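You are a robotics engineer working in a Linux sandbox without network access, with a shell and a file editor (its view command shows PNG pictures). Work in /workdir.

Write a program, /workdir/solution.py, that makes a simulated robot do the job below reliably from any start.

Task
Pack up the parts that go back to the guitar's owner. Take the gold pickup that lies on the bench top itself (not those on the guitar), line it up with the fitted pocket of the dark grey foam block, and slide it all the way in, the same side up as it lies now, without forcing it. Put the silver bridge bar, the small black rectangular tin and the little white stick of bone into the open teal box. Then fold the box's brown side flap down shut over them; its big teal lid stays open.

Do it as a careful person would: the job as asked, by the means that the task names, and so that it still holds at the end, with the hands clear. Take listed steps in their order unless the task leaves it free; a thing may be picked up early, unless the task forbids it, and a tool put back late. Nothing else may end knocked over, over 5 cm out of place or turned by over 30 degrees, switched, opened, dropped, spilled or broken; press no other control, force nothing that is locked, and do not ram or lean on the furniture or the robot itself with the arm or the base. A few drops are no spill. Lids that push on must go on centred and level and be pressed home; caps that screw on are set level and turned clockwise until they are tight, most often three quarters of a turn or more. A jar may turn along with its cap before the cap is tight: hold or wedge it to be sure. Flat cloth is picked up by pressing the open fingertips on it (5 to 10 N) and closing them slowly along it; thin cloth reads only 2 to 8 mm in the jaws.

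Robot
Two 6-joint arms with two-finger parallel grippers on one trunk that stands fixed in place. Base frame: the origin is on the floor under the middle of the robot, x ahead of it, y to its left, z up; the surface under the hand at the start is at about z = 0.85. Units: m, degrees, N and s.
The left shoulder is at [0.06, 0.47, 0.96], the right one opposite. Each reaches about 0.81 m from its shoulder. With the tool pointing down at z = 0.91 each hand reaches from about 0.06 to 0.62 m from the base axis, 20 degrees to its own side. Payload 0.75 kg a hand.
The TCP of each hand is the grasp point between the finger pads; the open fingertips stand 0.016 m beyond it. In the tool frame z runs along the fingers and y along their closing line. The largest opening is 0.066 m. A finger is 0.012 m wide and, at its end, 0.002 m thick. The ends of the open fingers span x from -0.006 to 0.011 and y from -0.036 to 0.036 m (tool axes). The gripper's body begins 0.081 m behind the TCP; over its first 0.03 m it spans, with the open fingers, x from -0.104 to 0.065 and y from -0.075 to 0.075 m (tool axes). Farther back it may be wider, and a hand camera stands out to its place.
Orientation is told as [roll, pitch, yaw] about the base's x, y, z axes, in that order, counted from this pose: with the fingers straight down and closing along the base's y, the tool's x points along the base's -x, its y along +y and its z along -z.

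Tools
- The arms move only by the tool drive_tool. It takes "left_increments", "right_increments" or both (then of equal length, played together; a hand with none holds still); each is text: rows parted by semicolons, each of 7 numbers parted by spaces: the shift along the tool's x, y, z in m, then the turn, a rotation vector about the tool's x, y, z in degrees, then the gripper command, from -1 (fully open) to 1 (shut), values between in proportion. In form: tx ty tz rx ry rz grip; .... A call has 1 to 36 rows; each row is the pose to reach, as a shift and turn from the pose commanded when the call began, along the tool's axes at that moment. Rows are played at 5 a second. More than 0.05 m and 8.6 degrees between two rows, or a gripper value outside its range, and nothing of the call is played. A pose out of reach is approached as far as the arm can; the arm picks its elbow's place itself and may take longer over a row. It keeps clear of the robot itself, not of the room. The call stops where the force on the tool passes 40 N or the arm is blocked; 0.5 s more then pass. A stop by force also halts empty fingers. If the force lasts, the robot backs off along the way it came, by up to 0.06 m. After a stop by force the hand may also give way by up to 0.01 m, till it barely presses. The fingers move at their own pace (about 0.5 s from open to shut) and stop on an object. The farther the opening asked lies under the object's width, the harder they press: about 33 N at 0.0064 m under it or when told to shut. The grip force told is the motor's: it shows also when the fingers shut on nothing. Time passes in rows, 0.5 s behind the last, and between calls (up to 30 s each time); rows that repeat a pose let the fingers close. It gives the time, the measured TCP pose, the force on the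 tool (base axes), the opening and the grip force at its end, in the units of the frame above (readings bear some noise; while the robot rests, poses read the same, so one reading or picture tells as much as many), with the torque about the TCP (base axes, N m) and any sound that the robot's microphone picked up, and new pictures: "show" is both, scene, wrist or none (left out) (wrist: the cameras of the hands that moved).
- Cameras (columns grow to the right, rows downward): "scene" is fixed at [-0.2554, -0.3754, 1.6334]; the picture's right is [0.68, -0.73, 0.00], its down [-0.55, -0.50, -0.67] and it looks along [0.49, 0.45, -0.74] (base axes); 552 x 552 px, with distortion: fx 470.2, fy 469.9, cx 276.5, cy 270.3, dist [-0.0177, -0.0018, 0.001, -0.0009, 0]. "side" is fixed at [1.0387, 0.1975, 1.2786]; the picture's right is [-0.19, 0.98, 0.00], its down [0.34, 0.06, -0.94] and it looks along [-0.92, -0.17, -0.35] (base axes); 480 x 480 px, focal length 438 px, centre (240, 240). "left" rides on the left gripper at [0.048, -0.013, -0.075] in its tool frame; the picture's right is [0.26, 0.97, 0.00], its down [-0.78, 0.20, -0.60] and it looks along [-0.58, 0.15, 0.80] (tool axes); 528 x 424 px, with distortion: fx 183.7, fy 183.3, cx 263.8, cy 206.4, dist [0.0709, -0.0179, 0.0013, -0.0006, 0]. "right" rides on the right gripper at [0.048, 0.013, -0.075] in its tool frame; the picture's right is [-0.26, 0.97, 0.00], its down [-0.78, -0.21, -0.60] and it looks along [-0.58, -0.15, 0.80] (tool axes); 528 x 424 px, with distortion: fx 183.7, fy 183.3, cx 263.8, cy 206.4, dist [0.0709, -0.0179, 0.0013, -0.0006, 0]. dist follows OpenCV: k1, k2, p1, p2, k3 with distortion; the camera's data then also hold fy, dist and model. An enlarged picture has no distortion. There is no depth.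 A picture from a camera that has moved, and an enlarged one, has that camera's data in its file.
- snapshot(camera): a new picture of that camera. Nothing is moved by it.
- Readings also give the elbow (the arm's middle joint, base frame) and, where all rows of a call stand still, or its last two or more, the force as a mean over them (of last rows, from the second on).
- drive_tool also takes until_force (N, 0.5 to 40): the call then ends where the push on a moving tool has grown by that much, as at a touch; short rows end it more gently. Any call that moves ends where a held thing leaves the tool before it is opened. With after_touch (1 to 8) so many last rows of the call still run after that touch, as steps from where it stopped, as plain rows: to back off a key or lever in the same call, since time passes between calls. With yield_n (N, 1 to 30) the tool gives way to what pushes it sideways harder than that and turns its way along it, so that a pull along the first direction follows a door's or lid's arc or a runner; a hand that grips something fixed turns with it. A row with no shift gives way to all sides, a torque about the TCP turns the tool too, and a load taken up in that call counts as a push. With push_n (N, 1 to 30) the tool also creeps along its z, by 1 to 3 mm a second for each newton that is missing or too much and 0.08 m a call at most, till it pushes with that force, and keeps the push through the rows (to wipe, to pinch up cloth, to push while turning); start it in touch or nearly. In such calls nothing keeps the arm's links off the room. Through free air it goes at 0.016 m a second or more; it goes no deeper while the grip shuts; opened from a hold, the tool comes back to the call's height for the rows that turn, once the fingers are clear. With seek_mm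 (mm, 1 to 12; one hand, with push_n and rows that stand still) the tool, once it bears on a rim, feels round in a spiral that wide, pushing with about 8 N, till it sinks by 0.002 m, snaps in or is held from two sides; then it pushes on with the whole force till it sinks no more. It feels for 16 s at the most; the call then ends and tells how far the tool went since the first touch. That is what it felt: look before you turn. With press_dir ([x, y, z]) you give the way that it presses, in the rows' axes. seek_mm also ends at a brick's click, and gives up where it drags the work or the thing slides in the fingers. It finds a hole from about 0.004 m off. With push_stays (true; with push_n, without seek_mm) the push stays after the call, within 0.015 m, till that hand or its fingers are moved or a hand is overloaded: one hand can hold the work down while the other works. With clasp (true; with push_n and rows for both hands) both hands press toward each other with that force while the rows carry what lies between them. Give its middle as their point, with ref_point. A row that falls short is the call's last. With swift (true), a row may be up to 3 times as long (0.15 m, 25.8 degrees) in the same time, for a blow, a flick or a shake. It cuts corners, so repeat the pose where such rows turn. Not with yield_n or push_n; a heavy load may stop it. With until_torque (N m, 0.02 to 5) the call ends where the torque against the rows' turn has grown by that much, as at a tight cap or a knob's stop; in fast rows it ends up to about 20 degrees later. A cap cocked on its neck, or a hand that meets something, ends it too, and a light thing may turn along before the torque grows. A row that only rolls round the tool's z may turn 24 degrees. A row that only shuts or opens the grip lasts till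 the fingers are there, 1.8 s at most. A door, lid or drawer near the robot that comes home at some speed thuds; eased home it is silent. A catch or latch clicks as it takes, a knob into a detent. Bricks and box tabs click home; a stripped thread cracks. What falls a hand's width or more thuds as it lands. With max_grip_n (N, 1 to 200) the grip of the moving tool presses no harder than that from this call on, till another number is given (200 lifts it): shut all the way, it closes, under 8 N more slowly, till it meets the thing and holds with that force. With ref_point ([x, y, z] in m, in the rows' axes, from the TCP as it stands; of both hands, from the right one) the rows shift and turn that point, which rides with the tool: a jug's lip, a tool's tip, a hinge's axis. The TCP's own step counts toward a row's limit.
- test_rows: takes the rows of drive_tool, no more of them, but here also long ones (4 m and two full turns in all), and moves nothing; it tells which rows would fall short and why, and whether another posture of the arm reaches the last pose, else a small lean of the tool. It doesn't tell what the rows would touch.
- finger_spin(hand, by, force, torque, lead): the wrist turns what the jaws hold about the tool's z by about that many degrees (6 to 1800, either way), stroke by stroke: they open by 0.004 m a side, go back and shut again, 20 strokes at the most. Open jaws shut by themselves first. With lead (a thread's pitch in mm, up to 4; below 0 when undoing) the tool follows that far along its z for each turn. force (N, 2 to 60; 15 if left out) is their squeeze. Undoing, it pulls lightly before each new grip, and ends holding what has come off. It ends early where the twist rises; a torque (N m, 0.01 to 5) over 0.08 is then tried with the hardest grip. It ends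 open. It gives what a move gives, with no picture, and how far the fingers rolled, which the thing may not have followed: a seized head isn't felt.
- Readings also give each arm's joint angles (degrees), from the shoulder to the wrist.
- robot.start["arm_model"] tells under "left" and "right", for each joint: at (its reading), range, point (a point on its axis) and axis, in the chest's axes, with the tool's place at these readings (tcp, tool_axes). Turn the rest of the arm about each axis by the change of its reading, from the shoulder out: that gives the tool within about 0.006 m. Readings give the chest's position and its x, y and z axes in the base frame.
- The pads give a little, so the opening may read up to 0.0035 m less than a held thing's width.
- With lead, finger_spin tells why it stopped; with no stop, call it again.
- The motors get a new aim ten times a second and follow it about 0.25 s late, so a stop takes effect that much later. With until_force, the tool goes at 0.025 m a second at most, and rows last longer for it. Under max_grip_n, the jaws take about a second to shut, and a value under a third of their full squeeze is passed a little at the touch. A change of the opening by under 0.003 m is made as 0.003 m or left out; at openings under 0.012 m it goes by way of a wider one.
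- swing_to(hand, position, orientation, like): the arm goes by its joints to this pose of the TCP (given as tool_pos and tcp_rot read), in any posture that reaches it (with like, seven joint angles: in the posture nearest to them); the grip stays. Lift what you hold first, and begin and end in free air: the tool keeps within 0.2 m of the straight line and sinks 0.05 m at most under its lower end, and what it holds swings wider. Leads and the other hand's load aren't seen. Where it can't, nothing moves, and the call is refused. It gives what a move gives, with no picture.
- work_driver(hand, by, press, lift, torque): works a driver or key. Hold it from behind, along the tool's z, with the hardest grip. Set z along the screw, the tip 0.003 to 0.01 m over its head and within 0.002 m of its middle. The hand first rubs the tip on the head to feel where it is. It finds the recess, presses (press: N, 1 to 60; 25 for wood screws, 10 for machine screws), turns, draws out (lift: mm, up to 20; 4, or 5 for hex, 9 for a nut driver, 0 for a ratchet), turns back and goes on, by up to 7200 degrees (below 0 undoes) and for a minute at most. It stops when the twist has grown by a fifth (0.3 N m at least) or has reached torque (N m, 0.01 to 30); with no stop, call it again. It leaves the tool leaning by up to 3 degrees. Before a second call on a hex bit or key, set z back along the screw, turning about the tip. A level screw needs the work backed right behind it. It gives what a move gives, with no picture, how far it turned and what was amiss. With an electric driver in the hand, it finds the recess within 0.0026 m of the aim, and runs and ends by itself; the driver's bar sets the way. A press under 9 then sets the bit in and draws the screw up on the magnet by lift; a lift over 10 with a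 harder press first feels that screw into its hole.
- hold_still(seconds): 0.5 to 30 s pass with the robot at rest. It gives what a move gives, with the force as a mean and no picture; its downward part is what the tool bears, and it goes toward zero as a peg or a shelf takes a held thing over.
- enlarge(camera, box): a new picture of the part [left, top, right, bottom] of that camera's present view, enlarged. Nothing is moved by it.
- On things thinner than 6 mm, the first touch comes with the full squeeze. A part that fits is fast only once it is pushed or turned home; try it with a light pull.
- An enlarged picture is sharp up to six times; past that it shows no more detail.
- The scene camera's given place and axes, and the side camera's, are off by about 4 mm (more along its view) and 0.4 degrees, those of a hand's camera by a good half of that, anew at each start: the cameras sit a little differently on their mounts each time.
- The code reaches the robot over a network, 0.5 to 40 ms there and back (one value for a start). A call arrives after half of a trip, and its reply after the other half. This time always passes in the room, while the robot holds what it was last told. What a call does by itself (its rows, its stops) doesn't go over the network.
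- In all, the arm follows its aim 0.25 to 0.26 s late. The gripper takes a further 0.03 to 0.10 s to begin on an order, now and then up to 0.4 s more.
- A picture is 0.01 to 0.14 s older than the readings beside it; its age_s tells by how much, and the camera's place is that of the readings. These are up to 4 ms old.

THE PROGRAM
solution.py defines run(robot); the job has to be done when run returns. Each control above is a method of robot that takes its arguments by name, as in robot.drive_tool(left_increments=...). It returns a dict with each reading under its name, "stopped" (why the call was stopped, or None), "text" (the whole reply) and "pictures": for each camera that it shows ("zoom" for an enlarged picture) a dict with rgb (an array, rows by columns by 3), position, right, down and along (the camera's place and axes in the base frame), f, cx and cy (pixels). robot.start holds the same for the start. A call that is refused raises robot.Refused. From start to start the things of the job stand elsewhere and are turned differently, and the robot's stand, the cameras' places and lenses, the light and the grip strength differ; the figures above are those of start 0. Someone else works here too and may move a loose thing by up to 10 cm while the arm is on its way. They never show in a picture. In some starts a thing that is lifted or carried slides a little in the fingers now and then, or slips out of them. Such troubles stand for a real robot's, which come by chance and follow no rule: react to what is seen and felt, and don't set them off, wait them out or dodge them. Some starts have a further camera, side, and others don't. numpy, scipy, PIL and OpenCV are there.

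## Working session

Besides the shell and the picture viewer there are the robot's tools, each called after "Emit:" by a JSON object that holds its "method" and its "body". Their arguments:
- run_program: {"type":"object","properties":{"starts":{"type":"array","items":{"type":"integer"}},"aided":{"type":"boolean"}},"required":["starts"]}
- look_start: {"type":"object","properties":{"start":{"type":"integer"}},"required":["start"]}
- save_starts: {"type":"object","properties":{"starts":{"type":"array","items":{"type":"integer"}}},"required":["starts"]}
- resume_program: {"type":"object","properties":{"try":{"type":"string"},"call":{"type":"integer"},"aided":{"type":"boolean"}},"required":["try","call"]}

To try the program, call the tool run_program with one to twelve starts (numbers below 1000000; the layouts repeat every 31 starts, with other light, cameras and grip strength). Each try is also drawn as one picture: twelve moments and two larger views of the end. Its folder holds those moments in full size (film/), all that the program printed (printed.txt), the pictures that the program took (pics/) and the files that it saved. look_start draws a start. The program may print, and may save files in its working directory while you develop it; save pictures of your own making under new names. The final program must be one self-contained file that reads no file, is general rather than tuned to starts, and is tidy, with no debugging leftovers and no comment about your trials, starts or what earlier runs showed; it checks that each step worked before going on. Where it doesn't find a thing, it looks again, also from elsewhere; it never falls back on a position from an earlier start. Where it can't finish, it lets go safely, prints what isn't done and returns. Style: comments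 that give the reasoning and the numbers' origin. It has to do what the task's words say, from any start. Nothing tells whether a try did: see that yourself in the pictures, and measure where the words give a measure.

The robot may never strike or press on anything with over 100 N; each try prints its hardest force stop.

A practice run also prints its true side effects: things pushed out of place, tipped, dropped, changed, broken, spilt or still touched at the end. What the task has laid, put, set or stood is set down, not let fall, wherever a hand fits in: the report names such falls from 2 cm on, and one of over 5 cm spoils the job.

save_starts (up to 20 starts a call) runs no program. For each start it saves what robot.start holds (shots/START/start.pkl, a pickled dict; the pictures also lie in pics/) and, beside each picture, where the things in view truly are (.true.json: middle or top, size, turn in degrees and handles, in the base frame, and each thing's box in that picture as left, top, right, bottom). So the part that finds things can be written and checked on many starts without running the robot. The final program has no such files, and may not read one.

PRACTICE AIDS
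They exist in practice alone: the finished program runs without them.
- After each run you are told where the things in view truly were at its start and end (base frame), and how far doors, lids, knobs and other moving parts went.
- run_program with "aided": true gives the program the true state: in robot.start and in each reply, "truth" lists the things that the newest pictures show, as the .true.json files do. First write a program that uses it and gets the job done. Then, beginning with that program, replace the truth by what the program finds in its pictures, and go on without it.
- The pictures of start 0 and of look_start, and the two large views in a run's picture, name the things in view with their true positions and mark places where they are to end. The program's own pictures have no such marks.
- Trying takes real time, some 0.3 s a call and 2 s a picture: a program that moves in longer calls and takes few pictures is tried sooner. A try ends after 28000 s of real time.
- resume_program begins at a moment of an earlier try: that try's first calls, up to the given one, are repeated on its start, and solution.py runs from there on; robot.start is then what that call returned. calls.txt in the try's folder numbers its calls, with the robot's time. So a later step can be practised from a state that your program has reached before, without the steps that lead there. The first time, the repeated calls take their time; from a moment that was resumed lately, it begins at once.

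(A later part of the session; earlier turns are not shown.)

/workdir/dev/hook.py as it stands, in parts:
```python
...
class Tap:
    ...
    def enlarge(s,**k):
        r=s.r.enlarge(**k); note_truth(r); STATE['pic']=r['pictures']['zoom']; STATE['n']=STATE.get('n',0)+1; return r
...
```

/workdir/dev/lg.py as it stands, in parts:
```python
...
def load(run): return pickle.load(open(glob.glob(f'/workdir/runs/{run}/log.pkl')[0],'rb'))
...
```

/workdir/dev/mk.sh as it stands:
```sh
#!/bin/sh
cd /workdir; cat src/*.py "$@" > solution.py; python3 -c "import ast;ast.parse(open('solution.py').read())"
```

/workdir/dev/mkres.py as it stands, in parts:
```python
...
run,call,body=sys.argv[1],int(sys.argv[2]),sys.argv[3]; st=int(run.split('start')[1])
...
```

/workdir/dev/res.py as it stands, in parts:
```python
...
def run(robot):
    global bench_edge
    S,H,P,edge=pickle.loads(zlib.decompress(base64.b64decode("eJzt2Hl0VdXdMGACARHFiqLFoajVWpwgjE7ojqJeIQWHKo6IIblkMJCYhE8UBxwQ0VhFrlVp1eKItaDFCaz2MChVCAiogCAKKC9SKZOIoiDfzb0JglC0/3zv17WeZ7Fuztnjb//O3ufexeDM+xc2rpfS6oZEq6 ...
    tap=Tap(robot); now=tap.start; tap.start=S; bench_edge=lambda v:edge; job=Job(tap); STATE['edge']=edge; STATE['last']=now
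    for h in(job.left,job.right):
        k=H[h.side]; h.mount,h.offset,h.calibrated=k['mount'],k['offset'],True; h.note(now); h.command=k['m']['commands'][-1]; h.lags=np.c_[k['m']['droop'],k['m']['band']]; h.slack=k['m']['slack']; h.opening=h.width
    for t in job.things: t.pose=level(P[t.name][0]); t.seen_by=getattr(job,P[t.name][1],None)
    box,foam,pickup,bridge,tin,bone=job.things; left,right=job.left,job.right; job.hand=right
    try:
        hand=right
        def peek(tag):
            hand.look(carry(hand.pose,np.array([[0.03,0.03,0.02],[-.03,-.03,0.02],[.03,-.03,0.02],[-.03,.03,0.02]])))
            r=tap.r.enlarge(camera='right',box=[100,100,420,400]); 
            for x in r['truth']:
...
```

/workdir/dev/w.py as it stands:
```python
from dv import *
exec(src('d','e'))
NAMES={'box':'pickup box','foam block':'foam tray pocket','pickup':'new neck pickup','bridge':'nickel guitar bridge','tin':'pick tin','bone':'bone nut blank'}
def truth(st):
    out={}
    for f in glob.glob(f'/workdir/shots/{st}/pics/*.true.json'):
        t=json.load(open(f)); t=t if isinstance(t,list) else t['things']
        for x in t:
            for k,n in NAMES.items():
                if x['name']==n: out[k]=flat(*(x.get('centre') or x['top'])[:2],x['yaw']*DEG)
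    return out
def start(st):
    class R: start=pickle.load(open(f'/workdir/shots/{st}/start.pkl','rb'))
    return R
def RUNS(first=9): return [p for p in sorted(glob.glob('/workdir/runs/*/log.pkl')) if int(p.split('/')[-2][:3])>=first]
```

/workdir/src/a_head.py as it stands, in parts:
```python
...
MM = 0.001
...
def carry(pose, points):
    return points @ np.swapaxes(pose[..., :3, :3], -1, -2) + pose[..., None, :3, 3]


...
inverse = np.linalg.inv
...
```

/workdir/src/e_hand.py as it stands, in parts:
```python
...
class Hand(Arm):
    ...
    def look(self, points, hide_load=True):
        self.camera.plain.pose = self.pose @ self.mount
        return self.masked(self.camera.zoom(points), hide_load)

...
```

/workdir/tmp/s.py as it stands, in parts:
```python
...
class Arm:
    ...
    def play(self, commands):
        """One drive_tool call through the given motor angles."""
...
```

Emit:
{"method": "resume_program", "body": {"try": "022_start105", "call": 124, "aided": true}}

```text
start 105: the program ran to its end; ended at 261 s after 25 calls; force stops 0; side effects: pick tin is still touched; pick tin lid is still touched; picture: runs/034_start105/film.png
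truly, at the start (base frame, m): new neck pickup middle [0.266, 0.209, 0.865], turned 17.0 degrees; foam tray pocket top [0.362, 0.076, 0.854], turned 25.0 degrees; nickel guitar bridge middle [0.273, -0.31, 0.857], turned -113.0 degrees; pickup box top [0.374, -0.117, 0.853], turned -166.0 degrees; pick tin middle [0.403, -0.288, 0.854], turned -137.0 degrees; bone nut blank middle [0.451, -0.456, 0.854], turned 148.0 degrees; box flap middle [0.454, -0.097, 0.932], turned to 126.0 degrees (shut 0.0, open 170.0); foam tray middle [0.36, 0.079, 0.862], turned 25.0 degrees; box lid middle [0.398, -0.217, 0.974], turned to 118.2 degrees (shut 0.0, open 175.0); pickup box middle [0.374, -0.117, 0.878], turned -166.0 degrees; gold control knob middle [0.498, 0.122, 0.857], turned -90.0 degrees; pick tin lid middle [0.403, -0.288, 0.86], turned to -0.0 degrees (shut 0.0, open 120.0); gold control knob middle [0.502, -0.115, 0.857], turned -90.0 degrees; gold control knob middle [0.52, 0.16, 0.857], turned -90.0 degrees; guitar pick middle [0.496, -0.371, 0.851], turned 40.0 degrees; guitar pick middle [0.496, -0.3, 0.851], turned -80.0 degrees
truly, at the end (base frame, m): new neck pickup middle [0.363, 0.08, 0.869], turned 25.0 degrees; foam tray pocket top [0.363, 0.079, 0.854], turned 25.0 degrees; nickel guitar bridge middle [0.403, -0.107, 0.86], turned 107.0 degrees; pickup box top [0.374, -0.117, 0.853], turned -166.0 degrees; pick tin middle [0.389, -0.301, 0.887], turned -137.0 degrees; bone nut blank middle [0.451, -0.456, 0.854], turned 148.0 degrees; box flap middle [0.454, -0.097, 0.932], turned to 126.0 degrees (shut 0.0, open 170.0); pick tin lid middle [0.389, -0.3, 0.893], turned to -0.0 degrees (shut 0.0, open 120.0); box lid middle [0.398, -0.217,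 0.974], turned to 118.2 degrees (shut 0.0, open 175.0); guitar pick middle [0.496, -0.3, 0.851], turned -80.0 degrees; guitar pick middle [0.496, -0.371, 0.851], turned 40.0 degrees; pickup box middle [0.374, -0.117, 0.878], turned -166.0 degrees; gold control knob middle [0.502, -0.115, 0.857], turned -90.0 degrees; alcohol pad dish middle [0.615, -0.34, 0.858], turned -90.0 degrees; guitar pick middle [0.592, -0.43, 0.853], turned 110.0 degrees; soldering block middle [0.52, -0.535, 0.859], turned -90.0 degrees
truly, parts that move: box flap turns from 0 (shut) to 170 (open) degrees: 126 at the start, 126 to 126 on the way, 126 at the end; box lid turns from 0 (shut) to 175 (open) degrees: 118.2 at the start, 118.2 to 118.2 on the way, 118.2 at the end; pick tin lid turns from 0 (shut) to 120 (open) degrees: -0 at the start, -0 to -0 on the way, -0 at the end; neck tone pot shaft turns from 0 (shut) to 300 (open) degrees: 95 at the start, 95 to 95 on the way, 95 at the end; vibrato arm turns from 0 (shut) to 130 (open) degrees: 0 at the start, 0 to 0 on the way, 0 at the end
  [0] t0 r spot tin 0.91 d[0.8 0.2 2.4] err [ 5.4 -4.7  2.4] yaw -0.8
grasp [0.  0.  3.9] [180.  24.   0.] 0.03
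  [1] t235 r spot tin 1.00 d[ 0.7 -0.4  2.1] err [ 6.  -5.1  2.1] yaw -0.7
  [2] t238 r spot tin 1.00 d[-0.3 -0.3  2.1] err [ 5.8 -5.3  2.1] yaw -0.8
  touch miss [-1.7 -0.6 -1.8] F [6.9, -1.0, 16.0]
  grip 29.9
   truth moved tin [-3.  3.] yaw 1 [0.85, 0.859] 1
    shut tin [0.85, 0.859] 1 -136.0
    shut lid -0.0 pivot-centre [ 11. -12.   0.]
    width 29.9 20.6
   truth moved tin [ -9. -15.] yaw -1 [0.883, 0.892] 1
    lifted tin [0.883, 0.892] 1 -137.0
    lifted lid -0.0 pivot-centre [ 11. -11.   0.]
    width 30.3 21.1
    3s tin [0.882, 0.892] 1 -137.0
    3s lid -0.0 pivot-centre [ 11. -11.   0.]
    width 30.3 21.7
    9s tin [0.883, 0.892] 1 -137.0
    9s lid -0.0 pivot-centre [ 10. -12.   0.]
    width 30.3 21.0
END {'pu': ([0.854, 0.884], 0), 'fz': 0.854, 'box flap': 126.0, 'pick tin lid': -0.0, 'box lid': 118.2} t 260.9
```

```bash
cd /workdir && awk '$2>243 && $2<270' runs/022_start105/calls.txt | cut -c1-200; grep -c "left the tool" runs/022_start105/printed.txt runs/033_start129/printed.txt runs/013_start5/printed.txt; grep "truth moved\|hold" runs/022_start105/printed.txt runs/033_start129/printed.txt | cut -c1-200; cat > tmp/body.py <<'E'
hand=right
def peek(tag):
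    hand.look(carry(hand.pose,np.array([[0.03,0.03,0.02],[-.03,-.03,0.02],[.03,-.03,0.02],[-.03,.03,0.02]])))
    r=tap.r.enlarge(camera='right',box=[100,100,420,400]); 
    for x in r['truth']:
        if x['name']=='pick tin': print('   ',tag,'tin',x['foot_top_z'],x['tilt'],x['yaw'])
        if x['name']=='pick tin lid': print('   ',tag,'lid',x['now'],'pivot-centre',(np.array(x['pivot'])-x['centre'])/MM)
    print('    width',hand.width/MM, STATE['last']['right_grasp_force'])
hand.opening=0
peek('now')
hand.play([hand.command]*15); peek('3s')
hand.play([hand.command]*30); peek('9s')
E
python3 dev/mkres.py 022_start105 137 @tmp/body.py && dev/mk.sh dev/hook.py dev/res.py
```

```text
134 243.7 s drive_tool
135 244.8 s drive_tool
136 245.9 s drive_tool
137 247.7 s drive_tool
138 255.4 s drive_tool
139 260.1 s drive_tool
140 264.9 s drive_tool
141 264.9 s enlarge
142 267.3 s drive_tool
143 268.9 s drive_tool
runs/022_start105/printed.txt:0
runs/033_start129/printed.txt:4
runs/013_start5/printed.txt:2
runs/022_start105/printed.txt:  [22] load 0.88 hold [ 0.6 -0.1 -5.8] [-0.3 -0.1  0.1] in foam [-33.5 159.7  37.4] [ 0.2  0.  -7.2] ([0.886, 0.916], 0)
runs/022_start105/printed.txt:   truth moved pickup [  96. -131.] yaw 7 [0.894, 0.936] 11
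runs/022_start105/printed.txt:  [24] load 0.77 hold [ 0.6  0.  -5.6] [ 0.1 -0.2 -0.1] in foam [ 0.5  0.6 49.8] [-9.2  5.2 -0.7] ([0.894, 0.936], 11)
runs/022_start105/printed.txt:   truth moved pickup [ 0. -4.] yaw 1 [0.883, 0.927] 12
runs/022_start105/printed.txt:  [26] load 0.81 hold [ 0.6  0.  -5.6] [-0.  -0.2  0.1] in foam [-1.1 -2.8 40.1] [-10.2   5.5   0.1] ([0.883, 0.927], 12)
runs/022_start105/printed.txt:   truth moved pickup [1. 5.] yaw 0 [0.869, 0.899] 0
runs/022_start105/printed.txt:   truth moved foam block [1. 3.] yaw 0 None None
runs/022_start105/printed.txt:  [27] load 0.82 hold [ 0.7  0.2 -5.7] [ 0.2 -0.4  0.1] in foam [ 3.2  3.8 18. ] [ 0.3 -0.  -0.1] ([0.869, 0.899], 0)
runs/022_start105/printed.txt:   truth moved bridge [124. 206.] yaw 217 [0.91, 0.931] 16
runs/022_start105/printed.txt:   truth moved bridge [ 6. -3.] yaw 3 [0.853, 0.867] 0
runs/022_start105/printed.txt:   truth moved tin [-33. 147.] yaw -28 [0.92, 0.944] 17
runs/022_start105/printed.txt:   truth moved bone [-89. 354.] yaw -314 [0.924, 0.938] 8
runs/022_start105/printed.txt:   truth moved bone [-3.  2.] yaw -2 [0.922, 0.936] 11
runs/033_start129/printed.txt:  [25] load 0.94 hold [-0.8  0.1 -8.5] [   0.2    0.5 -179.9] in foam [-85.3 152.9  33.2] [  0.5   0.1 174.1] ([0.885, 0.915], 0) 0.854
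runs/033_start129/printed.txt:   truth moved pickup [ -88. -150.] yaw 6 [0.897, 0.944] 15
runs/033_start129/printed.txt:  [27] load 0.84 hold [-0.7  0.1 -8.7] [   0.3    0.4 -179.9] in foam [ 0.8 -2.8 55. ] [ 13.4   6.8 179.4] ([0.897, 0.944], 15) 0.854
runs/033_start129/printed.txt:  [29] load 0.82 hold [-0.5  0.2 -8.8] [   0.1    0.6 -180. ] in foam [ 2.7 -3.  39.1] [  14.1    7.9 -180. ] ([0.881, 0.929], 16) 0.854
runs/033_start129/printed.txt:   truth moved pickup [ 1. 10.] yaw 0 [0.854, 0.884] 0
runs/033_start129/printed.txt:   truth moved foam block [ 2. 10.] yaw 1 None None
runs/033_start129/printed.txt:   truth moved bridge [ 55. -18.] yaw -9 [0.85, 0.878] 11
runs/033_start129/printed.txt:   truth moved bridge [-68. 190.] yaw 72 [0.916, 0.945] 11
runs/033_start129/printed.txt:   truth moved tin [-60.  98.] yaw 35 [0.921, 0.936] 12
runs/033_start129/printed.txt:   truth moved bone [-123.  230.] yaw 34 [0.921, 0.937] 11
runs/033_start129/printed.txt:   truth moved bone [2. 2.] yaw 0 [0.853, 0.861] 0
```

Emit:
{"method": "resume_program", "body": {"try": "022_start105", "call": 137, "aided": true}}

```text
start 105: the program ran to its end; ended at 258 s after 8 calls; force stops 0; side effects: pick tin is still touched; pick tin lid is still touched; picture: runs/035_start105/film.png
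truly, at the start (base frame, m): new neck pickup middle [0.266, 0.209, 0.865], turned 17.0 degrees; foam tray pocket top [0.362, 0.076, 0.854], turned 25.0 degrees; nickel guitar bridge middle [0.273, -0.31, 0.857], turned -113.0 degrees; pickup box top [0.374, -0.117, 0.853], turned -166.0 degrees; pick tin middle [0.403, -0.288, 0.854], turned -137.0 degrees; bone nut blank middle [0.451, -0.456, 0.854], turned 148.0 degrees; box flap middle [0.454, -0.097, 0.932], turned to 126.0 degrees (shut 0.0, open 170.0); foam tray middle [0.36, 0.079, 0.862], turned 25.0 degrees; box lid middle [0.398, -0.217, 0.974], turned to 118.2 degrees (shut 0.0, open 175.0); pickup box middle [0.374, -0.117, 0.878], turned -166.0 degrees; gold control knob middle [0.498, 0.122, 0.857], turned -90.0 degrees; pick tin lid middle [0.403, -0.288, 0.86], turned to -0.0 degrees (shut 0.0, open 120.0); gold control knob middle [0.502, -0.115, 0.857], turned -90.0 degrees; gold control knob middle [0.52, 0.16, 0.857], turned -90.0 degrees; guitar pick middle [0.496, -0.371, 0.851], turned 40.0 degrees; guitar pick middle [0.496, -0.3, 0.851], turned -80.0 degrees
truly, at the end (base frame, m): new neck pickup middle [0.363, 0.08, 0.869], turned 25.0 degrees; foam tray pocket top [0.363, 0.079, 0.854], turned 25.0 degrees; nickel guitar bridge middle [0.403, -0.107, 0.86], turned 107.0 degrees; pickup box top [0.374, -0.117, 0.853], turned -166.0 degrees; pick tin middle [0.389, -0.3, 0.889], turned -137.0 degrees; bone nut blank middle [0.451, -0.456, 0.854], turned 148.0 degrees; box flap middle [0.454, -0.097, 0.932], turned to 126.0 degrees (shut 0.0, open 170.0); pick tin lid middle [0.389, -0.299, 0.894], turned to -0.0 degrees (shut 0.0, open 120.0); box lid middle [0.398, -0.217,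 0.974], turned to 118.2 degrees (shut 0.0, open 175.0); guitar pick middle [0.496, -0.3, 0.851], turned -80.0 degrees; guitar pick middle [0.496, -0.371, 0.851], turned 40.0 degrees; pickup box middle [0.374, -0.117, 0.878], turned -166.0 degrees; gold control knob middle [0.502, -0.115, 0.857], turned -90.0 degrees; alcohol pad dish middle [0.615, -0.34, 0.858], turned -90.0 degrees; guitar pick middle [0.592, -0.43, 0.853], turned 110.0 degrees; soldering block middle [0.52, -0.535, 0.859], turned -90.0 degrees
truly, parts that move: box flap turns from 0 (shut) to 170 (open) degrees: 126 at the start, 126 to 126 on the way, 126 at the end; box lid turns from 0 (shut) to 175 (open) degrees: 118.2 at the start, 118.2 to 118.2 on the way, 118.2 at the end; pick tin lid turns from 0 (shut) to 120 (open) degrees: -0 at the start, -0 to -0 on the way, -0 at the end; neck tone pot shaft turns from 0 (shut) to 300 (open) degrees: 95 at the start, 95 to 95 on the way, 95 at the end; vibrato arm turns from 0 (shut) to 130 (open) degrees: 0 at the start, 0 to 0 on the way, 0 at the end
    now tin [0.885, 0.893] 0 -137.0
    now lid -0.0 pivot-centre [ 11. -12.   1.]
    width 30.599999999999998 21.0
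    3s tin [0.884, 0.893] 0 -137.0
    3s lid -0.0 pivot-centre [ 11. -11.   0.]
    width 30.599999999999998 21.7
    9s tin [0.884, 0.893] 0 -137.0
    9s lid -0.0 pivot-centre [ 10. -12.   1.]
    width 30.599999999999998 20.8
END {'pu': ([0.854, 0.884], 0), 'fz': 0.854, 'box flap': 126.0, 'pick tin lid': -0.0, 'box lid': 118.2} t 258.0
```

```bash
cd /workdir && cat > tmp/body.py <<'E'
hand=right
def peek(tag):
    hand.look(carry(hand.pose,np.array([[0.03,0.03,0.02],[-.03,-.03,0.02],[.03,-.03,0.02],[-.03,.03,0.02]])))
    r=tap.r.enlarge(camera='right',box=[100,100,420,400]); s=''
    for x in r['truth']:
        if x['name']=='pick tin': 
            c=carry(inverse(hand.pose),np.array([x['centre']]))[0]/MM; s+=f" tin {x['centre']} {x['foot_top_z']} {x['tilt']} {x['yaw']} in tool {c}"
        if x['name']=='pick tin lid': s+=f" lid {x['now']}"
    print('   ',tag,s,'width %.1f'%(hand.width/MM), STATE['last']['right_grasp_force'],STATE['last']['right_contact_force'])
hand.opening=0
peek('now')
M=pickle.loads(base64.b64decode("@@"))
for m in M:
    for part in np.array_split(m,4):
        hand.play(list(part)); peek('go')
E
python3 - <<'E'
import pickle,base64
M=[m['commands'] for m in pickle.load(open('/workdir/runs/022_start105/moves.pkl','rb')) if 248<m['t']<265.5]
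print([len(m) for m in M])
s=open('/workdir/tmp/body.py').read().replace('@@',base64.b64encode(pickle.dumps(M)).decode()); open('/workdir/tmp/body.py','w').write(s)
E
python3 dev/mkres.py 022_start105 137 @tmp/body.py && dev/mk.sh dev/hook.py dev/res.py
```

```text
[21, 21, 21]
```

Emit:
{"method": "resume_program", "body": {"try": "022_start105", "call": 137, "aided": true}}

```text
start 105: the program ran to its end; ended at 268 s after 38 calls; force stops 0; side effects: pick tin is still touched; pick tin lid is still touched; picture: runs/036_start105/film.png
truly, at the start (base frame, m): new neck pickup middle [0.266, 0.209, 0.865], turned 17.0 degrees; foam tray pocket top [0.362, 0.076, 0.854], turned 25.0 degrees; nickel guitar bridge middle [0.273, -0.31, 0.857], turned -113.0 degrees; pickup box top [0.374, -0.117, 0.853], turned -166.0 degrees; pick tin middle [0.403, -0.288, 0.854], turned -137.0 degrees; bone nut blank middle [0.451, -0.456, 0.854], turned 148.0 degrees; box flap middle [0.454, -0.097, 0.932], turned to 126.0 degrees (shut 0.0, open 170.0); foam tray middle [0.36, 0.079, 0.862], turned 25.0 degrees; box lid middle [0.398, -0.217, 0.974], turned to 118.2 degrees (shut 0.0, open 175.0); pickup box middle [0.374, -0.117, 0.878], turned -166.0 degrees; gold control knob middle [0.498, 0.122, 0.857], turned -90.0 degrees; pick tin lid middle [0.403, -0.288, 0.86], turned to -0.0 degrees (shut 0.0, open 120.0); gold control knob middle [0.502, -0.115, 0.857], turned -90.0 degrees; gold control knob middle [0.52, 0.16, 0.857], turned -90.0 degrees; guitar pick middle [0.496, -0.371, 0.851], turned 40.0 degrees; guitar pick middle [0.496, -0.3, 0.851], turned -80.0 degrees
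truly, at the end (base frame, m): new neck pickup middle [0.363, 0.08, 0.869], turned 25.0 degrees; foam tray pocket top [0.363, 0.079, 0.854], turned 25.0 degrees; nickel guitar bridge middle [0.403, -0.107, 0.86], turned 107.0 degrees; pickup box top [0.374, -0.117, 0.853], turned -166.0 degrees; pick tin middle [0.369, -0.141, 0.934], turned -166.0 degrees; bone nut blank middle [0.451, -0.456, 0.854], turned 148.0 degrees; box flap middle [0.454, -0.097, 0.932], turned to 126.0 degrees (shut 0.0, open 170.0); pick tin lid middle [0.37, -0.139, 0.939], turned to -0.0 degrees (shut 0.0, open 120.0); pickup box middle [0.374, -0.117, 0.878], turned -166.0 degrees; box lid middle [0.398, -0.217, 0.974], turned to 118.2 degrees (shut 0.0, open 175.0); gold control knob middle [0.502, -0.115, 0.857], turned -90.0 degrees; guitar pick middle [0.496, -0.3, 0.851], turned -80.0 degrees; foam tray middle [0.36, 0.082, 0.862], turned 25.0 degrees; guitar pick middle [0.496, -0.371, 0.851], turned 40.0 degrees; gold control knob middle [0.498, 0.122, 0.857], turned -90.0 degrees; alcohol pad dish middle [0.615, -0.34, 0.858], turned -90.0 degrees
truly, parts that move: box flap turns from 0 (shut) to 170 (open) degrees: 126 at the start, 126 to 126 on the way, 126 at the end; box lid turns from 0 (shut) to 175 (open) degrees: 118.2 at the start, 118.2 to 118.2 on the way, 118.2 at the end; pick tin lid turns from 0 (shut) to 120 (open) degrees: -0 at the start, -0 to 0.1 on the way, -0 at the end
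    now  tin [0.391, -0.299, 0.889] [0.885, 0.893] 0 -137.0 in tool [ 2.  -7.4 16.4] lid -0.0 width 30.6 21.0 [13.0, 5.6, -7.0]
   truth moved tin [ -81. -109.] yaw 0 [0.949, 0.958] 0
    go  tin [0.31, -0.408, 0.953] [0.949, 0.958] 0 -137.0 in tool [ 1.8 -5.5 14.2] lid -0.0 width 30.6 20.9 [13.9, 1.8, 0.4]
   truth moved tin [-41. -10.] yaw 19 [0.96, 0.973] 6
    go  tin [0.269, -0.418, 0.967] [0.96, 0.973] 6 -118.0 in tool [ 4.4 -5.4 13.1] lid -0.0 width 30.6 21.0 [-10.2, -0.2, -8.7]
   truth moved tin [ 8. 19.] yaw 32 [0.958, 0.98] 16
    go  tin [0.277, -0.399, 0.969] [0.958, 0.98] 16 -85.0 in tool [ 7.5 -3.6 14.4] lid -0.0 width 30.6 21.1 [-10.1, -0.7, -7.4]
   truth moved tin [ 8. 20.] yaw 33 [0.958, 0.986] 22
    go  tin [0.285, -0.379, 0.972] [0.958, 0.986] 22 -52.0 in tool [ 8.6 -0.3 15.3] lid 0.1 width 30.3 20.5 [-9.4, -2.3, -6.8]
   truth moved tin [ 8. 28.] yaw 43 [0.958, 0.989] 28
    go  tin [0.293, -0.35, 0.974] [0.958, 0.989] 28 -10.0 in tool [ 7.8  4.9 15.1] lid 0.0 width 30.3 21.3 [-11.2, -4.2, -5.2]
   truth moved tin [ 4. 28.] yaw 37 [0.961, 0.99] 30
    go  tin [0.297, -0.323, 0.975] [0.961, 0.99] 30 27.0 in tool [ 4.2  6.8 16. ] lid 0.0 width 30.3 21.3 [-10.7, -7.2, -7.4]
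   truth moved tin [ 3. 33.] yaw 37 [0.957, 0.989] 29
    go  tin [0.3, -0.29, 0.973] [0.957, 0.989] 29 64.0 in tool [ 0.2  7.9 15.5] lid -0.0 width 30.3 21.3 [-10.6, -8.1, -6.6]
   truth moved tin [-1. 33.] yaw 36 [0.958, 0.988] 25
    go  tin [0.299, -0.256, 0.973] [0.958, 0.987] 25 100.0 in tool [-4.8  5.  15.1] lid -0.0 width 30.3 20.8 [-8.7, -10.2, -7.2]
   truth moved tin [-9. 47.] yaw 40 [0.955, 0.98] 19
    go  tin [0.29, -0.21, 0.967] [0.955, 0.98] 19 140.0 in tool [-6.  -0.5 15.4] lid -0.0 width 30.3 21.4 [-8.7, -11.4, -5.8]
   truth moved tin [-15.  40.] yaw 32 [0.953, 0.973] 16
    go  tin [0.275, -0.17, 0.963] [0.953, 0.973] 15 172.0 in tool [-5.6 -5.1 14.4] lid -0.0 width 30.3 20.9 [-8.1, -13.9, -4.3]
   truth moved tin [21. 34.] yaw -338 [0.939, 0.962] 17
    go  tin [0.297, -0.136, 0.95] [0.939, 0.962] 17 -166.0 in tool [-2.1 -8.5 14.8] lid 0.0 width 30.3 20.3 [-9.5, -13.9, -2.0]
   truth moved tin [73. -5.] yaw 0 [0.922, 0.945] 17
    go  tin [0.369, -0.141, 0.934] [0.922, 0.945] 17 -166.0 in tool [-2.6 -8.2 14.1] lid -0.0 width 30.3 20.9 [-11.7, -13.8, -2.8]
END {'pu': ([0.854, 0.884], 0), 'fz': 0.854, 'box flap': 126.0, 'pick tin lid': 0.0, 'box lid': 118.2} t 268.1
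```

```bash
cd /workdir && cat src/c_view.py src/g_eyes.py
```

```text
# ----------------------------------------------------------------------------
# Pictures, and fitting the edges of a known shape to them
# ----------------------------------------------------------------------------

def camera_pose(picture):
    pose = shift(*picture["position"])
    axes = np.array([picture["right"], picture["down"], picture["along"]], float).T
    pose[:3, :3] = Rotation.from_matrix(axes).as_matrix()
    return pose


class View:
    """An enlarged picture, which is a plain pinhole one, with its camera's pose."""

    def __init__(self, picture, pose):
        self.image = cv2.GaussianBlur(picture["rgb"].astype(np.float32), (0, 0), 0.8)
        self.size = np.array(self.image.shape[1::-1])
        self.focal, self.centre = picture["f"], np.array([picture["cx"], picture["cy"]])
        self.pose = pose
        self.free = np.ones(self.image.shape[:2], np.uint8)  # 0 where something is in the way

    def pixels(self, points):
        local = (points - self.pose[:3, 3]) @ self.pose[:3, :3]
        return local[..., :2] / np.maximum(local[..., 2:], MM) * self.focal + self.centre

    def scale(self, point):
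        """Pixels per metre at that point."""
        return self.focal / max((point - self.pose[:3, 3]) @ self.pose[:3, 2], 0.02)

    def bench_x(self):
        """For each pixel, the x at which its ray meets the bench top."""
        u, v = np.meshgrid(*((np.arange(n) - c) / self.focal for n, c in zip(self.size, self.centre)))
        x, _, z = np.tensordot(self.pose[:3, :3], [u, v, np.ones_like(u)], 1)
        return self.pose[0, 3] + x * (TABLE - self.pose[2, 3]) / np.minimum(z, -1e-6)

    def hide(self, points):
        """Mark the points' convex hull as in the way, as far as it lies 10 mm or more before the lens."""
        depth = (points - self.pose[:3, 3]) @ self.pose[:3, 2] - 10 * MM
        front, back = grid(np.flatnonzero(depth > 0), np.flatnonzero(depth <= 0))
        share = depth[front] / (depth[front] - depth[back])
        points = np.vstack([points[depth > 0], points[front] + share[:, None] * (points[back] - points[front])])
        if len(points):
            cv2.fillConvexPoly(self.free, cv2.convexHull(self.pixels(points).astype(np.int32)), 0)

    def shows(self, pixels):
        return (look_up(self.free, pixels) > 0) & (np.abs(pixels - self.size / 2) < self.size / 2 - 3).all(-1)


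class Camera:
    def __init__(self, robot, name):
        self.robot, self.name = robot, name
        picture = robot.start["pictures"][name]
        self.plain = View(picture, camera_pose(picture))

    def zoom(self, points):
        """An enlarged picture that just holds the points, as far as they are in sight."""
        size = self.plain.size
        pixels = np.clip(self.plain.pixels(points), 0, size)
        low, high = pixels.min(0), pixels.max(0)
        extent = size * np.clip(((high - low) / size).max(), 1 / 6, 0.9)  # sharp up to six times
        corner = np.clip((low + high - extent) / 2, 0, size - extent)
        reply = self.robot.enlarge(camera=self.name, box=[int(v) for v in (*corner, *corner + extent)])
        return View(reply["pictures"]["zoom"], self.plain.pose)


def look_up(image, pixels):
    column, row = np.moveaxis((pixels + 0.5).astype(np.int32), -1, 0)
    return image[np.clip(row, 0, image.shape[0] - 1), np.clip(column, 0, image.shape[1] - 1)]


# A paint says how the logarithms of red, green and blue rise on stepping onto a face,
# in either of two ways. Steps of logarithms do not change with exposure or colour
# cast. The weights make a clear edge come to about 1.
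BRIGHTER, REDDER, GREENER = np.array([(1, 1, 1), (5, 0, -5), (-4, 4, 0)])
PAINTS = np.array([(1.3 * BRIGHTER, -1.3 * BRIGHTER),
                   (-0.6 * BRIGHTER, 0.3 * BRIGHTER),  # the floor behind it may be darker still
                   (2 * BRIGHTER, 2 * BRIGHTER),
                   (REDDER, BRIGHTER),  # the card's inside may be lit to white
                   (REDDER, GREENER),  # gold is greener than the bench's wooden edge
                   (GREENER, GREENER),
                   (-0.6 * BRIGHTER, -GREENER),  # black is no darker than teal, but less green
                   (0.5 * BRIGHTER, -0.5 * BRIGHTER)], np.float32)  # a mirror may be either
ANY, DARK, LIGHT, BROWN, GOLD, TEAL, BLACK, SILVER = range(8)


class Shape:
    """A thing as painted flat faces (given in mm), sampled along their edges.

    An edge counts only where another paint or the background lies beyond it, which
    keeps the many inner edges of the small parts out. Blanks only hide other faces.
    """

    def __init__(self, faces, blanks=(), spacing=1.2):
        self.tolerance = 0.4 * spacing * MM
        samples, triangles = [], []
        for index, (corners, paint) in enumerate([*faces, *blanks]):
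            corners = np.array(corners, float)
            triangles += [(*corners[0], *b, *c, index, paint) for b, c in zip(corners[1:], corners[2:])]
            for a, b in zip(corners, np.roll(corners, -1, 0)) if index < len(faces) else ():
                length = np.linalg.norm(b - a)
                along, inward = (b - a) / length, corners.mean(0) - a
                inward -= along * (inward @ along)
                samples += [(*point, *along, *inward / np.linalg.norm(inward), index, paint)
                            for point in np.linspace(a, b, 2 * round(length / spacing) + 1)[1::2]]
        samples, triangles = np.array(samples), np.array(triangles)
        self.points, self.along, self.inward = samples[:, :3] * MM, samples[:, 3:6], samples[:, 6:9]
        self.face, self.paint = samples[:, 9:].T.astype(int)
        self.triangles = triangles[:, :9].reshape(-1, 3, 3) * MM
        self.owners = np.vstack([triangles[:, 9:], [-1, -1]])  # face and paint; last: background

    def first_hit(self, eye, points):
        """Face and paint that each ray from eye meets first (Moeller-Trumbore)."""
        a, b, c = np.moveaxis(self.triangles, 1, 0)
        rays, across = points - eye, np.cross(eye - a, b - a)
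        det = rays @ np.cross(c - a, b - a).T + 1e-30
        u, v = rays @ np.cross(c - a, eye - a).T / det, rays @ across.T / det
        far = ((c - a) * across).sum(-1) / det
        far = np.where((u >= 0) & (v >= 0) & (u + v <= 1) & (far > 0), far, np.inf)
        return self.owners[np.c_[far, np.full(len(far), 1e9)].argmin(1)].T

    def edges(self, view, pose):
        """The edge points that count in this view, their paints, and the way onto their face."""
        eye = (inverse(pose) @ view.pose)[:3, 3]
        across = np.cross(self.along, self.points - eye)
        across /= np.linalg.norm(across, axis=1, keepdims=True) + 1e-12
        across *= np.where((across * self.inward).sum(1, keepdims=True) < 0, -1, 1)
        own = self.first_hit(eye, self.points + 0.5 * MM * self.inward)[0] == self.face
        counts = own & (self.first_hit(eye, self.points - self.tolerance * across)[1] != self.paint)
        return self.points[counts], self.paint[counts], self.along[counts], across[counts]


def find_edges(view, shape, pose, reach):
    """Search across each edge of the shape, reach metres each way, for the picture's edge.

    Gives the shape's points, the edge normals and edge pixels, and how clear each edge is.
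    """
    edges = shape.edges(view, pose)
    shown = view.shows(view.pixels(carry(pose, edges[0])))
    points, paint, along, across = (part[shown] for part in edges)
    if not len(points):
        return points, np.zeros((0, 2)), np.zeros((0, 2)), np.zeros(0)
    at, along, across = (view.pixels(carry(pose, points + 0.1 * MM * d)) for d in (0, along, across))
    along = (along - at) / (np.linalg.norm(along - at, axis=1, keepdims=True) + 1e-9)
    normal = along[:, ::-1] * [1, -1]
    normal *= np.where(((across - at) * normal).sum(1, keepdims=True) < 0, -1, 1)
    span = int(np.clip(np.ceil(reach * view.scale(pose[:3, 3])), 2, 60))
    wide = max(4, span // 2)  # half pixels; a far search looks for broad steps, not for print
    steps = np.arange(-2 * span - wide, 2 * span + wide + 1) / 2
    line = at[:, None] + normal[:, None] * steps[:, None]
    profile = np.mean([cv2.remap(view.image, (line + side * along[:, None]).astype(np.float32), None,
                                 cv2.INTER_LINEAR, borderMode=cv2.BORDER_REPLICATE)
                       for side in (-2, 0, 2)], 0)

    def step(values, half):
        return np.roll(values, -half, 1)[:, wide:-wide] - np.roll(values, half, 1)[:, wide:-wide]

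    slope = np.sqrt((step(profile, 1) ** 2).mean(-1))  # grey levels a pixel
    levels = np.log(profile + 10) @ PAINTS[paint].swapaxes(1, 2)
    rise = np.minimum(step(levels, 4), step(levels, wide)).max(-1)
    clear = np.minimum(slope, 25) * np.where(np.isin(paint, (ANY, SILVER))[:, None], 1, np.clip(rise / 0.3, 0, 1))
    # Silver's spots are far clearer than its outline and must not draw it inward.
    clear[paint == SILVER] = np.minimum(clear[paint == SILVER], 6) * np.exp(-0.3 * steps[wide:-wide] / span)
    # Gold has inner edges close to its outline: take the first change of hue from outside.
    hue = profile[..., :1] - profile[..., 1:]
    change = np.minimum(np.maximum.accumulate(np.abs(hue - hue[:, :1]).max(-1), 1), 30)
    slope[paint == GOLD] = clear[paint == GOLD] = 1.5 * step(change, 1)[paint == GOLD]
    steps, rows = steps[wide:-wide], np.arange(len(points))
    best = (clear * np.exp(-(steps / span) ** 2)).argmax(1).clip(1, len(steps) - 2)
    weight = np.clip((clear[rows, best] - 1.5) / 3, 0, 1)
    for _ in range(4):  # the leaning toward near edges has shifted the peak: climb back
        best = (best - 1 + np.argmax([slope[rows, best + k] for k in (-1, 0, 1)], 0)).clip(1, len(steps) - 2)
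    left, peak, right = (slope[rows, best + k] for k in (-1, 0, 1))
    between = np.clip(0.25 * (right - left) / (np.abs(2 * peak - left - right) + 1e-6), -0.25, 0.25)
    return points, normal, at + normal * (steps[best] + between)[:, None], weight


class Sighting:
    """A shape fitted to a view, starting from a guess that is trusted to within doubt.

    doubt: standard deviations of three shifts and three turns in the shape's own axes.
    Leaves pose, its covariance, and support: the share of edge points that were found.
    """

    def __init__(self, view, shape, guess, doubt, reach, least=0.2):
        self.view, self.shape, self.guess, self.pose = view, shape, guess, guess
        prior = np.diag(1 / np.square(doubt))
        for span in np.geomspace(reach, 0.6 * MM, 7):
            points, normal, found, weight = find_edges(view, shape, self.pose, span)
            scale = view.scale(self.pose[:3, 3])
            noise = max(0.5, 0.2 * span * scale)
            for _ in range(4):  # Gauss-Newton steps with Cauchy weights
                to_camera = inverse(view.pose) @ self.pose
                x, y, z = carry(to_camera, points).T
                miss = ((found - view.pixels(carry(self.pose, points))) * normal).sum(1)
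                pull = np.c_[normal, -(normal[:, 0] * x + normal[:, 1] * y) / z]
                pull = pull * (view.focal / z)[:, None] @ to_camera[:3, :3]
                jacobian = np.c_[pull, np.cross(points, pull)]
                # Neighbouring points share their errors: about five count as one.
                weighted = jacobian.T * weight / (noise ** 2 + miss ** 2) / 5
                self.covariance = inverse(weighted @ jacobian + prior)
                self.pose = self.pose @ nudge(self.covariance @ (
                    weighted @ miss - prior @ as_step(inverse(guess) @ self.pose)))
        self.points = points
        self.found = (np.abs(miss) < max(1.0, shape.tolerance * scale)) & (weight > 0.3)
        self.support = self.found.sum() / max(len(points), least * len(shape.points))


def best_of(sightings):
    return max(sightings, key=lambda sighting: sighting.support)


def likely_poses(view, shape, cells, yaws, grain, count):
    """Try the shape lying level on every cell at every yaw; return the best few poses and scores.

    Each edge is probed a grain inside and a grain outside for the step of its paint.
    """
    cells = cells[view.shows(view.pixels(cells))]
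    if not len(cells):
        return []
    blur = 0.3 * grain * view.scale(cells.mean(0))
    smooth = np.log(cv2.GaussianBlur(view.image, (0, 0), blur) + 10)
    levels = (smooth @ PAINTS.swapaxes(1, 2)[:, None]).transpose(3, 1, 2, 0)
    # The silver bar is best told by its dark spots: contrast in every direction at once.
    spots = cv2.cornerMinEigenVal(smooth.mean(-1), int(3 * blur) * 2 + 1)
    levels[..., SILVER] += np.minimum(12 * blur * np.sqrt(np.abs(spots)), 1)
    levels = levels.reshape(2, -1)
    projection = (np.array([[view.focal, 0, view.centre[0]], [0, view.focal, view.centre[1]], [0, 0, 1]])
                  @ view.pose[:3, :3].T).T
    scores = np.zeros((len(cells), len(yaws)))
    patches = (cells[:, :2] // 0.12) @ [100, 1]  # within a patch the same edges show
    for patch in np.unique(patches):
        near = patches == patch
        origins = ((cells[near] - view.pose[:3, 3]) @ projection).T.astype(np.float32)[..., None]
        for k, yaw in enumerate(yaws):
            edges = shape.edges(view, shift(*cells[near].mean(0)) @ turn("z", yaw))
            points, paint, _, across = (part[::len(part) // 40 + 1] for part in edges)
            rise, shown = 0, True
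            for side in (1, -1):
                probes = carry(turn("z", yaw), points + side * grain * across) @ projection
                u, v, w = origins + probes.T.astype(np.float32)[:, None]
                u, v = (u / w + 0.5).astype(np.int32), (v / w + 0.5).astype(np.int32)
                index = v * view.size[0] + u
                shown &= (u >= 0) & (u < view.size[0]) & (v >= 0) & (v < view.size[1])
                shown &= view.free.take(index, mode="clip") > 0
                rise += side * levels.take(index * len(PAINTS) + paint, axis=1, mode="clip")
            rise = rise.max(0).clip(-0.5, 1)
            scores[near, k] = (rise * shown).sum(1) / np.maximum(shown.sum(1), 0.7 * len(points))
    poses = []
    for _ in range(count):
        cell, k = np.unravel_index(scores.argmax(), scores.shape)
        poses.append((shift(*cells[cell]) @ turn("z", yaws[k]), scores[cell, k]))
        scores[np.ix_(np.linalg.norm(cells - cells[cell], axis=1) < 4 * grain,
                      np.cos(yaws - yaws[k]) > 0.9)] = -1
    return poses


# ----------------------------------------------------------------------------
# Finding the things
# ----------------------------------------------------------------------------

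LIKELY, ENOUGH, SURE = 0.45, 0.55, 0.75  # shares of a thing's edges that are found


def reddish(colours):
    return colours[..., 0] > 1.3 * colours[..., 1] + 5


def bench_edge(view):
    """The x at which the bench top begins: just beyond its reddish wooden lip."""
    x = np.arange(0.12, 0.4, 2 * MM)
    pixels = view.pixels(np.transpose(grid(x, np.arange(-0.5, 0.5, 0.01), [TABLE])))
    share = (reddish(look_up(view.image, pixels)) & view.shows(pixels)).reshape(len(x), -1).mean(1)
    return x[share >= 0.6 * share.max()].max() if share.max() > 0.15 else x[0]


def level(pose, z=TABLE):
    return flat(*pose[:2, 3], yaw_of(pose), z)


def apart(thing, a, b):
    """How far the thing's corners lie from each other at the two poses."""
    corners = np.transpose(grid((-0.5, 0.5), (-0.5, 0.5), [0])) * thing.size
    return np.linalg.norm(carry(a, corners) - carry(b, corners), axis=1).max()


def over(thing, points, border=0.0):
    """Which of the points lie within the thing's outline, seen from above."""
    return (np.abs(carry(inverse(thing.pose), points)[:, :2]) < thing.size[:2] / 2 + border).all(1)


def doubts(hand, thing):
    """How far a thing may be off its guess, off the bench and out of level, by who looks."""
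    height, tilt = (5, 0.6) if hand is None else (1.5, 0.6) if hand.calibrated else (12, 4)
    if thing.handled and not thing.small:  # a dropped pickup may lean on the foam
        height, tilt = 6, 10
    return np.array([10 * MM, 10 * MM, height * MM, tilt * DEG, tilt * DEG, 8 * DEG])


def around(point, radius):
    return point[:2, None] + (-radius, radius)


def cells_for(thing, things, zone):
    """Where in the zone the thing could lie: on the bench, in the box or on the foam."""
    x_range = np.clip(zone[0], *thing.zone[0] + (0, 0.04))
    cells = np.transpose(grid(np.arange(*x_range, thing.grain), np.arange(*zone[1], thing.grain), [TABLE]))
    under, height = (things[0], BOX_FLOOR) if thing.small else (things[1], FOAM_TOP)
    if thing.handled and under.pose is not None:
        cells[over(under, cells), 2] += height * MM
    return cells


def mask_decoys(view, thing, things, hand):
    """Hide what has rims like a bar or a stick: the other things, the bench's lip and the studded mat."""
    for other in things if thing.small else things[:1]:
        confirmed = hand and other.seen_by is hand
        if other.pose is not None and other is not thing and (confirmed or things.index(other) < things.index(thing)):
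            for frame, half in other.solids:
                view.hide(carry(other.pose @ frame, CORNERS * (half + (2.5 if confirmed else 8) * MM)))
    if thing.small:
        grey, behind = view.image.mean(-1), thing.zone[0, 1]
        mat = (view.bench_x() > behind) & (grey < 0.5 * np.percentile(grey, 90))
        stud = 3 * MM * view.focal / (view.pose[2, 3] - TABLE)  # in pixels
        for decoy, border in ((reddish(view.image), 2), (mat, int(stud) + 2)):
            view.free[cv2.dilate(decoy.astype(np.uint8), np.ones((2 * border + 1,) * 2)) > 0] = 0
    return view


def search(view, thing, cells, hand):
    """The best fit of the thing on any of the cells, or None if none of them is in view."""
    def fit_from(shape, pose):
        return Sighting(view, shape, pose, doubts(hand, thing), 1.5 * thing.grain)

    # A thing with two like ends keeps the end that it had ahead.
    yaws = thing.yaws + (0 if thing.pose is None else yaw_of(thing.pose) - np.pi / 2)
    fits = [(fit_from(shape, pose), score) for shape in thing.shapes()
            for pose, score in likely_poses(view, shape, cells, yaws, thing.grain, 5)]
    if not fits:
        return None
    best = max(fits, key=lambda fit: fit[0].support + fit[1])[0]
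    # A poor fit may have caught a wrong edge: start it again from close by.
    steps = np.array([(0, 1), (0, -1), (1, 0), (-1, 0)]) * thing.grain if best.support < SURE else []
    others = [fit_from(shape, best.guess @ shift(*step)) for step in steps for shape in thing.shapes()]
    return best_of([best, *others])


def resting_pose(pose, thing, box):
    """Things lie level on the bench or the box's floor; only the pickup may get onto the foam."""
    if thing.small:
        return level(pose, TABLE + BOX_FLOOR * MM * (box.pose is not None and over(box, pose[None, :3, 3])[0]))
    return pose if thing.handled and pose[2, 3] > TABLE + 5 * MM else level(pose)


def wedged_poses(pose):
    """How the pickup can hang in the pocket's mouth: rolled or pitched about its middle, 14 mm up."""
    leans = np.concatenate([turn("x", np.array([35, -35]) * DEG), turn("y", np.array([17, -17]) * DEG)])
    return level(pose, pose[2, 3]) @ shift(z=14 * MM) @ leans @ shift(z=-14 * MM)


def spot(hand, thing, radius=0.03):
    """Look for the thing within radius of where it was, without moving. Returns the sighting."""
    view = mask_decoys(hand.look(thing.outline(radius / 2)), thing, hand.things, hand)
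    doubt, least = doubts(hand, thing), 0.2
    if thing.seen_by is hand and not thing.small:  # a few edges tell that it has stayed put
        doubt, least = doubt * (0.4, 0.4, 1, 1, 1, 0.3), 0.07
    fit = Sighting(view, thing.shape, thing.pose, doubt, 1.5 * thing.grain, least)
    if fit.support < SURE:
        other = search(view, thing, cells_for(thing, hand.things, around(thing.pose[:, 3], radius)), hand)
        fit = other if other and other.support > fit.support + 0.05 else fit
    if thing.handled and not thing.small:
        fit = best_of([fit, *(Sighting(view, thing.shape, pose, doubts(hand, thing), 6 * MM)
                              for pose in wedged_poses(fit.pose))])
    if fit.support < ENOUGH:
        return None
    thing.shape, thing.pose = fit.shape, resting_pose(fit.pose, thing, hand.things[0])
    thing.seen_by = hand if hand.calibrated else None
    if hand.calibrated and not thing.small:  # the seen height of a broad thing tells what error the arm has left
        thing.pose[2, 3] = fit.pose[2, 3]
    return fit


def as_look(hand, thing, fit):
    """A sighting as the calibration takes it.

    Blur and glare shift edges by up to a millimetre, which spoils distance and
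    tilt the more, the narrower the thing is. Its bearing stays good.
    """
    eye, share = (inverse(fit.pose) @ fit.view.pose)[:3, 3], MM / thing.size[1]
    covariance = fit.covariance + np.diag(np.repeat([0.5 * MM, 0.2 * DEG], 3) ** 2)
    covariance[:3, :3] += np.outer(eye, eye) * share ** 2
    covariance[3:5, 3:5] += np.eye(2) * share ** 2
    return hand.motors, inverse(hand.pose) @ fit.pose, covariance


def sweep(thing, things, zone, look, hand=None):
    """A likely pose of the thing in a stretch of the bench, or None. look(points) takes the picture."""
    frame = np.transpose(grid(*zone, (TABLE, TABLE + np.ptp(thing.shape.points[:, 2]))))
    fit = search(mask_decoys(look(frame), thing, things, hand), thing, cells_for(thing, things, zone), hand)
    return resting_pose(fit.pose, thing, things[0]) if fit and fit.support > LIKELY else None


def sight_load(hand):
    """See how the pickup sits in the fingers: they fix its yaw and roll, but it may slide and pitch."""
    held, shape = hand.pose @ hand.hold, hand.load.shape
    view = hand.look(carry(held, shape.points * 1.3), hide_load=False)
    doubt = [4 * MM, MM, 3 * MM, 2 * DEG, 6 * DEG, 2 * DEG]
    fit = Sighting(view, shape, held, doubt, 5 * MM)
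    if fit.support < 0.65:
        for along, down, pitch in zip(*grid((-7, 0, 7), (0, 5), (-14, 0, 14))):
            other = Sighting(view, shape, held @ shift(along * MM, 0, -down * MM) @ turn("y", pitch * DEG),
                             doubt, 5 * MM)
            fit = other if other.support > fit.support + 0.05 else fit
    if fit.support < LIKELY:
        raise Trouble("the pickup cannot be made out in the fingers")
    hand.hold = inverse(hand.pose) @ fit.pose
    return fit.pose


def height_in_pocket(pose, foam):
    """How high above the bench the highest corner of the pickup's underside is."""
    return carry(inverse(foam) @ pose, rectangle(*PICKUP_BODY[:2], 0) * MM)[:, 2].max()


def is_entered(pose, foam):
    """Whether a pickup at that pose stands level in the pocket, with its whole underside below the rim."""
    within = inverse(foam) @ pose
    square = np.abs(within[:2, 3]).max() < 5 * MM and abs(within[0, 0]) > 0.99 and within[2, 2] > 0.99
    return square and height_in_pocket(pose, foam) < (FOAM_TOP - 2) * MM


def is_seated(hand, pickup, foam):
    """Whether the pickup lies on the pocket's floor; the walls fix all but its height and tilt."""
    seat = foam @ shift(z=POCKET_FLOOR * MM)
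    view = hand.look(carry(seat, pickup.shape.points * 1.4))
    fit = Sighting(view, pickup.shape, seat, [0.7 * MM, 0.7 * MM, 6 * MM, 3 * DEG, 3 * DEG, DEG], 6 * MM)
    return fit.support > ENOUGH and height_in_pocket(fit.pose, foam) < (POCKET_FLOOR + 4) * MM


def flap_angle(hand, box):
    """Measure how far the flap stands open, and bring the box's pose and shape up to date."""
    view = hand.look(box.outline(0.01))
    angles = np.array([0, 10, 25, 45, 70, 100, 126]) * DEG
    fit = best_of(Sighting(view, box_shape(angle), box.pose, doubts(hand, box), 12 * MM) for angle in angles)
    if fit.support < ENOUGH:
        return None
    hinge = fit.pose @ in_metres(FLAP_HINGE)
    only_hinge = np.array([0.5 * MM, 0.5 * MM, 0.5 * MM, 0.2 * DEG, 15 * DEG, 0.2 * DEG])
    # The box's walls can pass for a half-shut flap, so the angles in between need better
    # evidence. Seen edge-on, a flap cannot be told from the rim at all.
    eye = (inverse(hinge) @ view.pose)[:3, 3]
    facing = np.abs(np.sin(np.arctan2(eye[2], eye[0]) - angles)) > 0.2
    flaps = {angle: Sighting(view, flap_shape(angle), hinge @ turn("y", -angle), only_hinge, 6 * MM, 0.15)
             for angle in angles[facing]}
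    flap = flaps[max(flaps, key=lambda angle: flaps[angle].support + 0.15 * (angle in (0, angles[-1])))]
    if flap.support < ENOUGH:
        return None
    angle = -as_step(inverse(hinge) @ flap.pose)[4]
    box.pose, box.seen_by, box.shape, box.solids = level(fit.pose), hand, box_shape(angle), box_solids(angle)
    return angle
```

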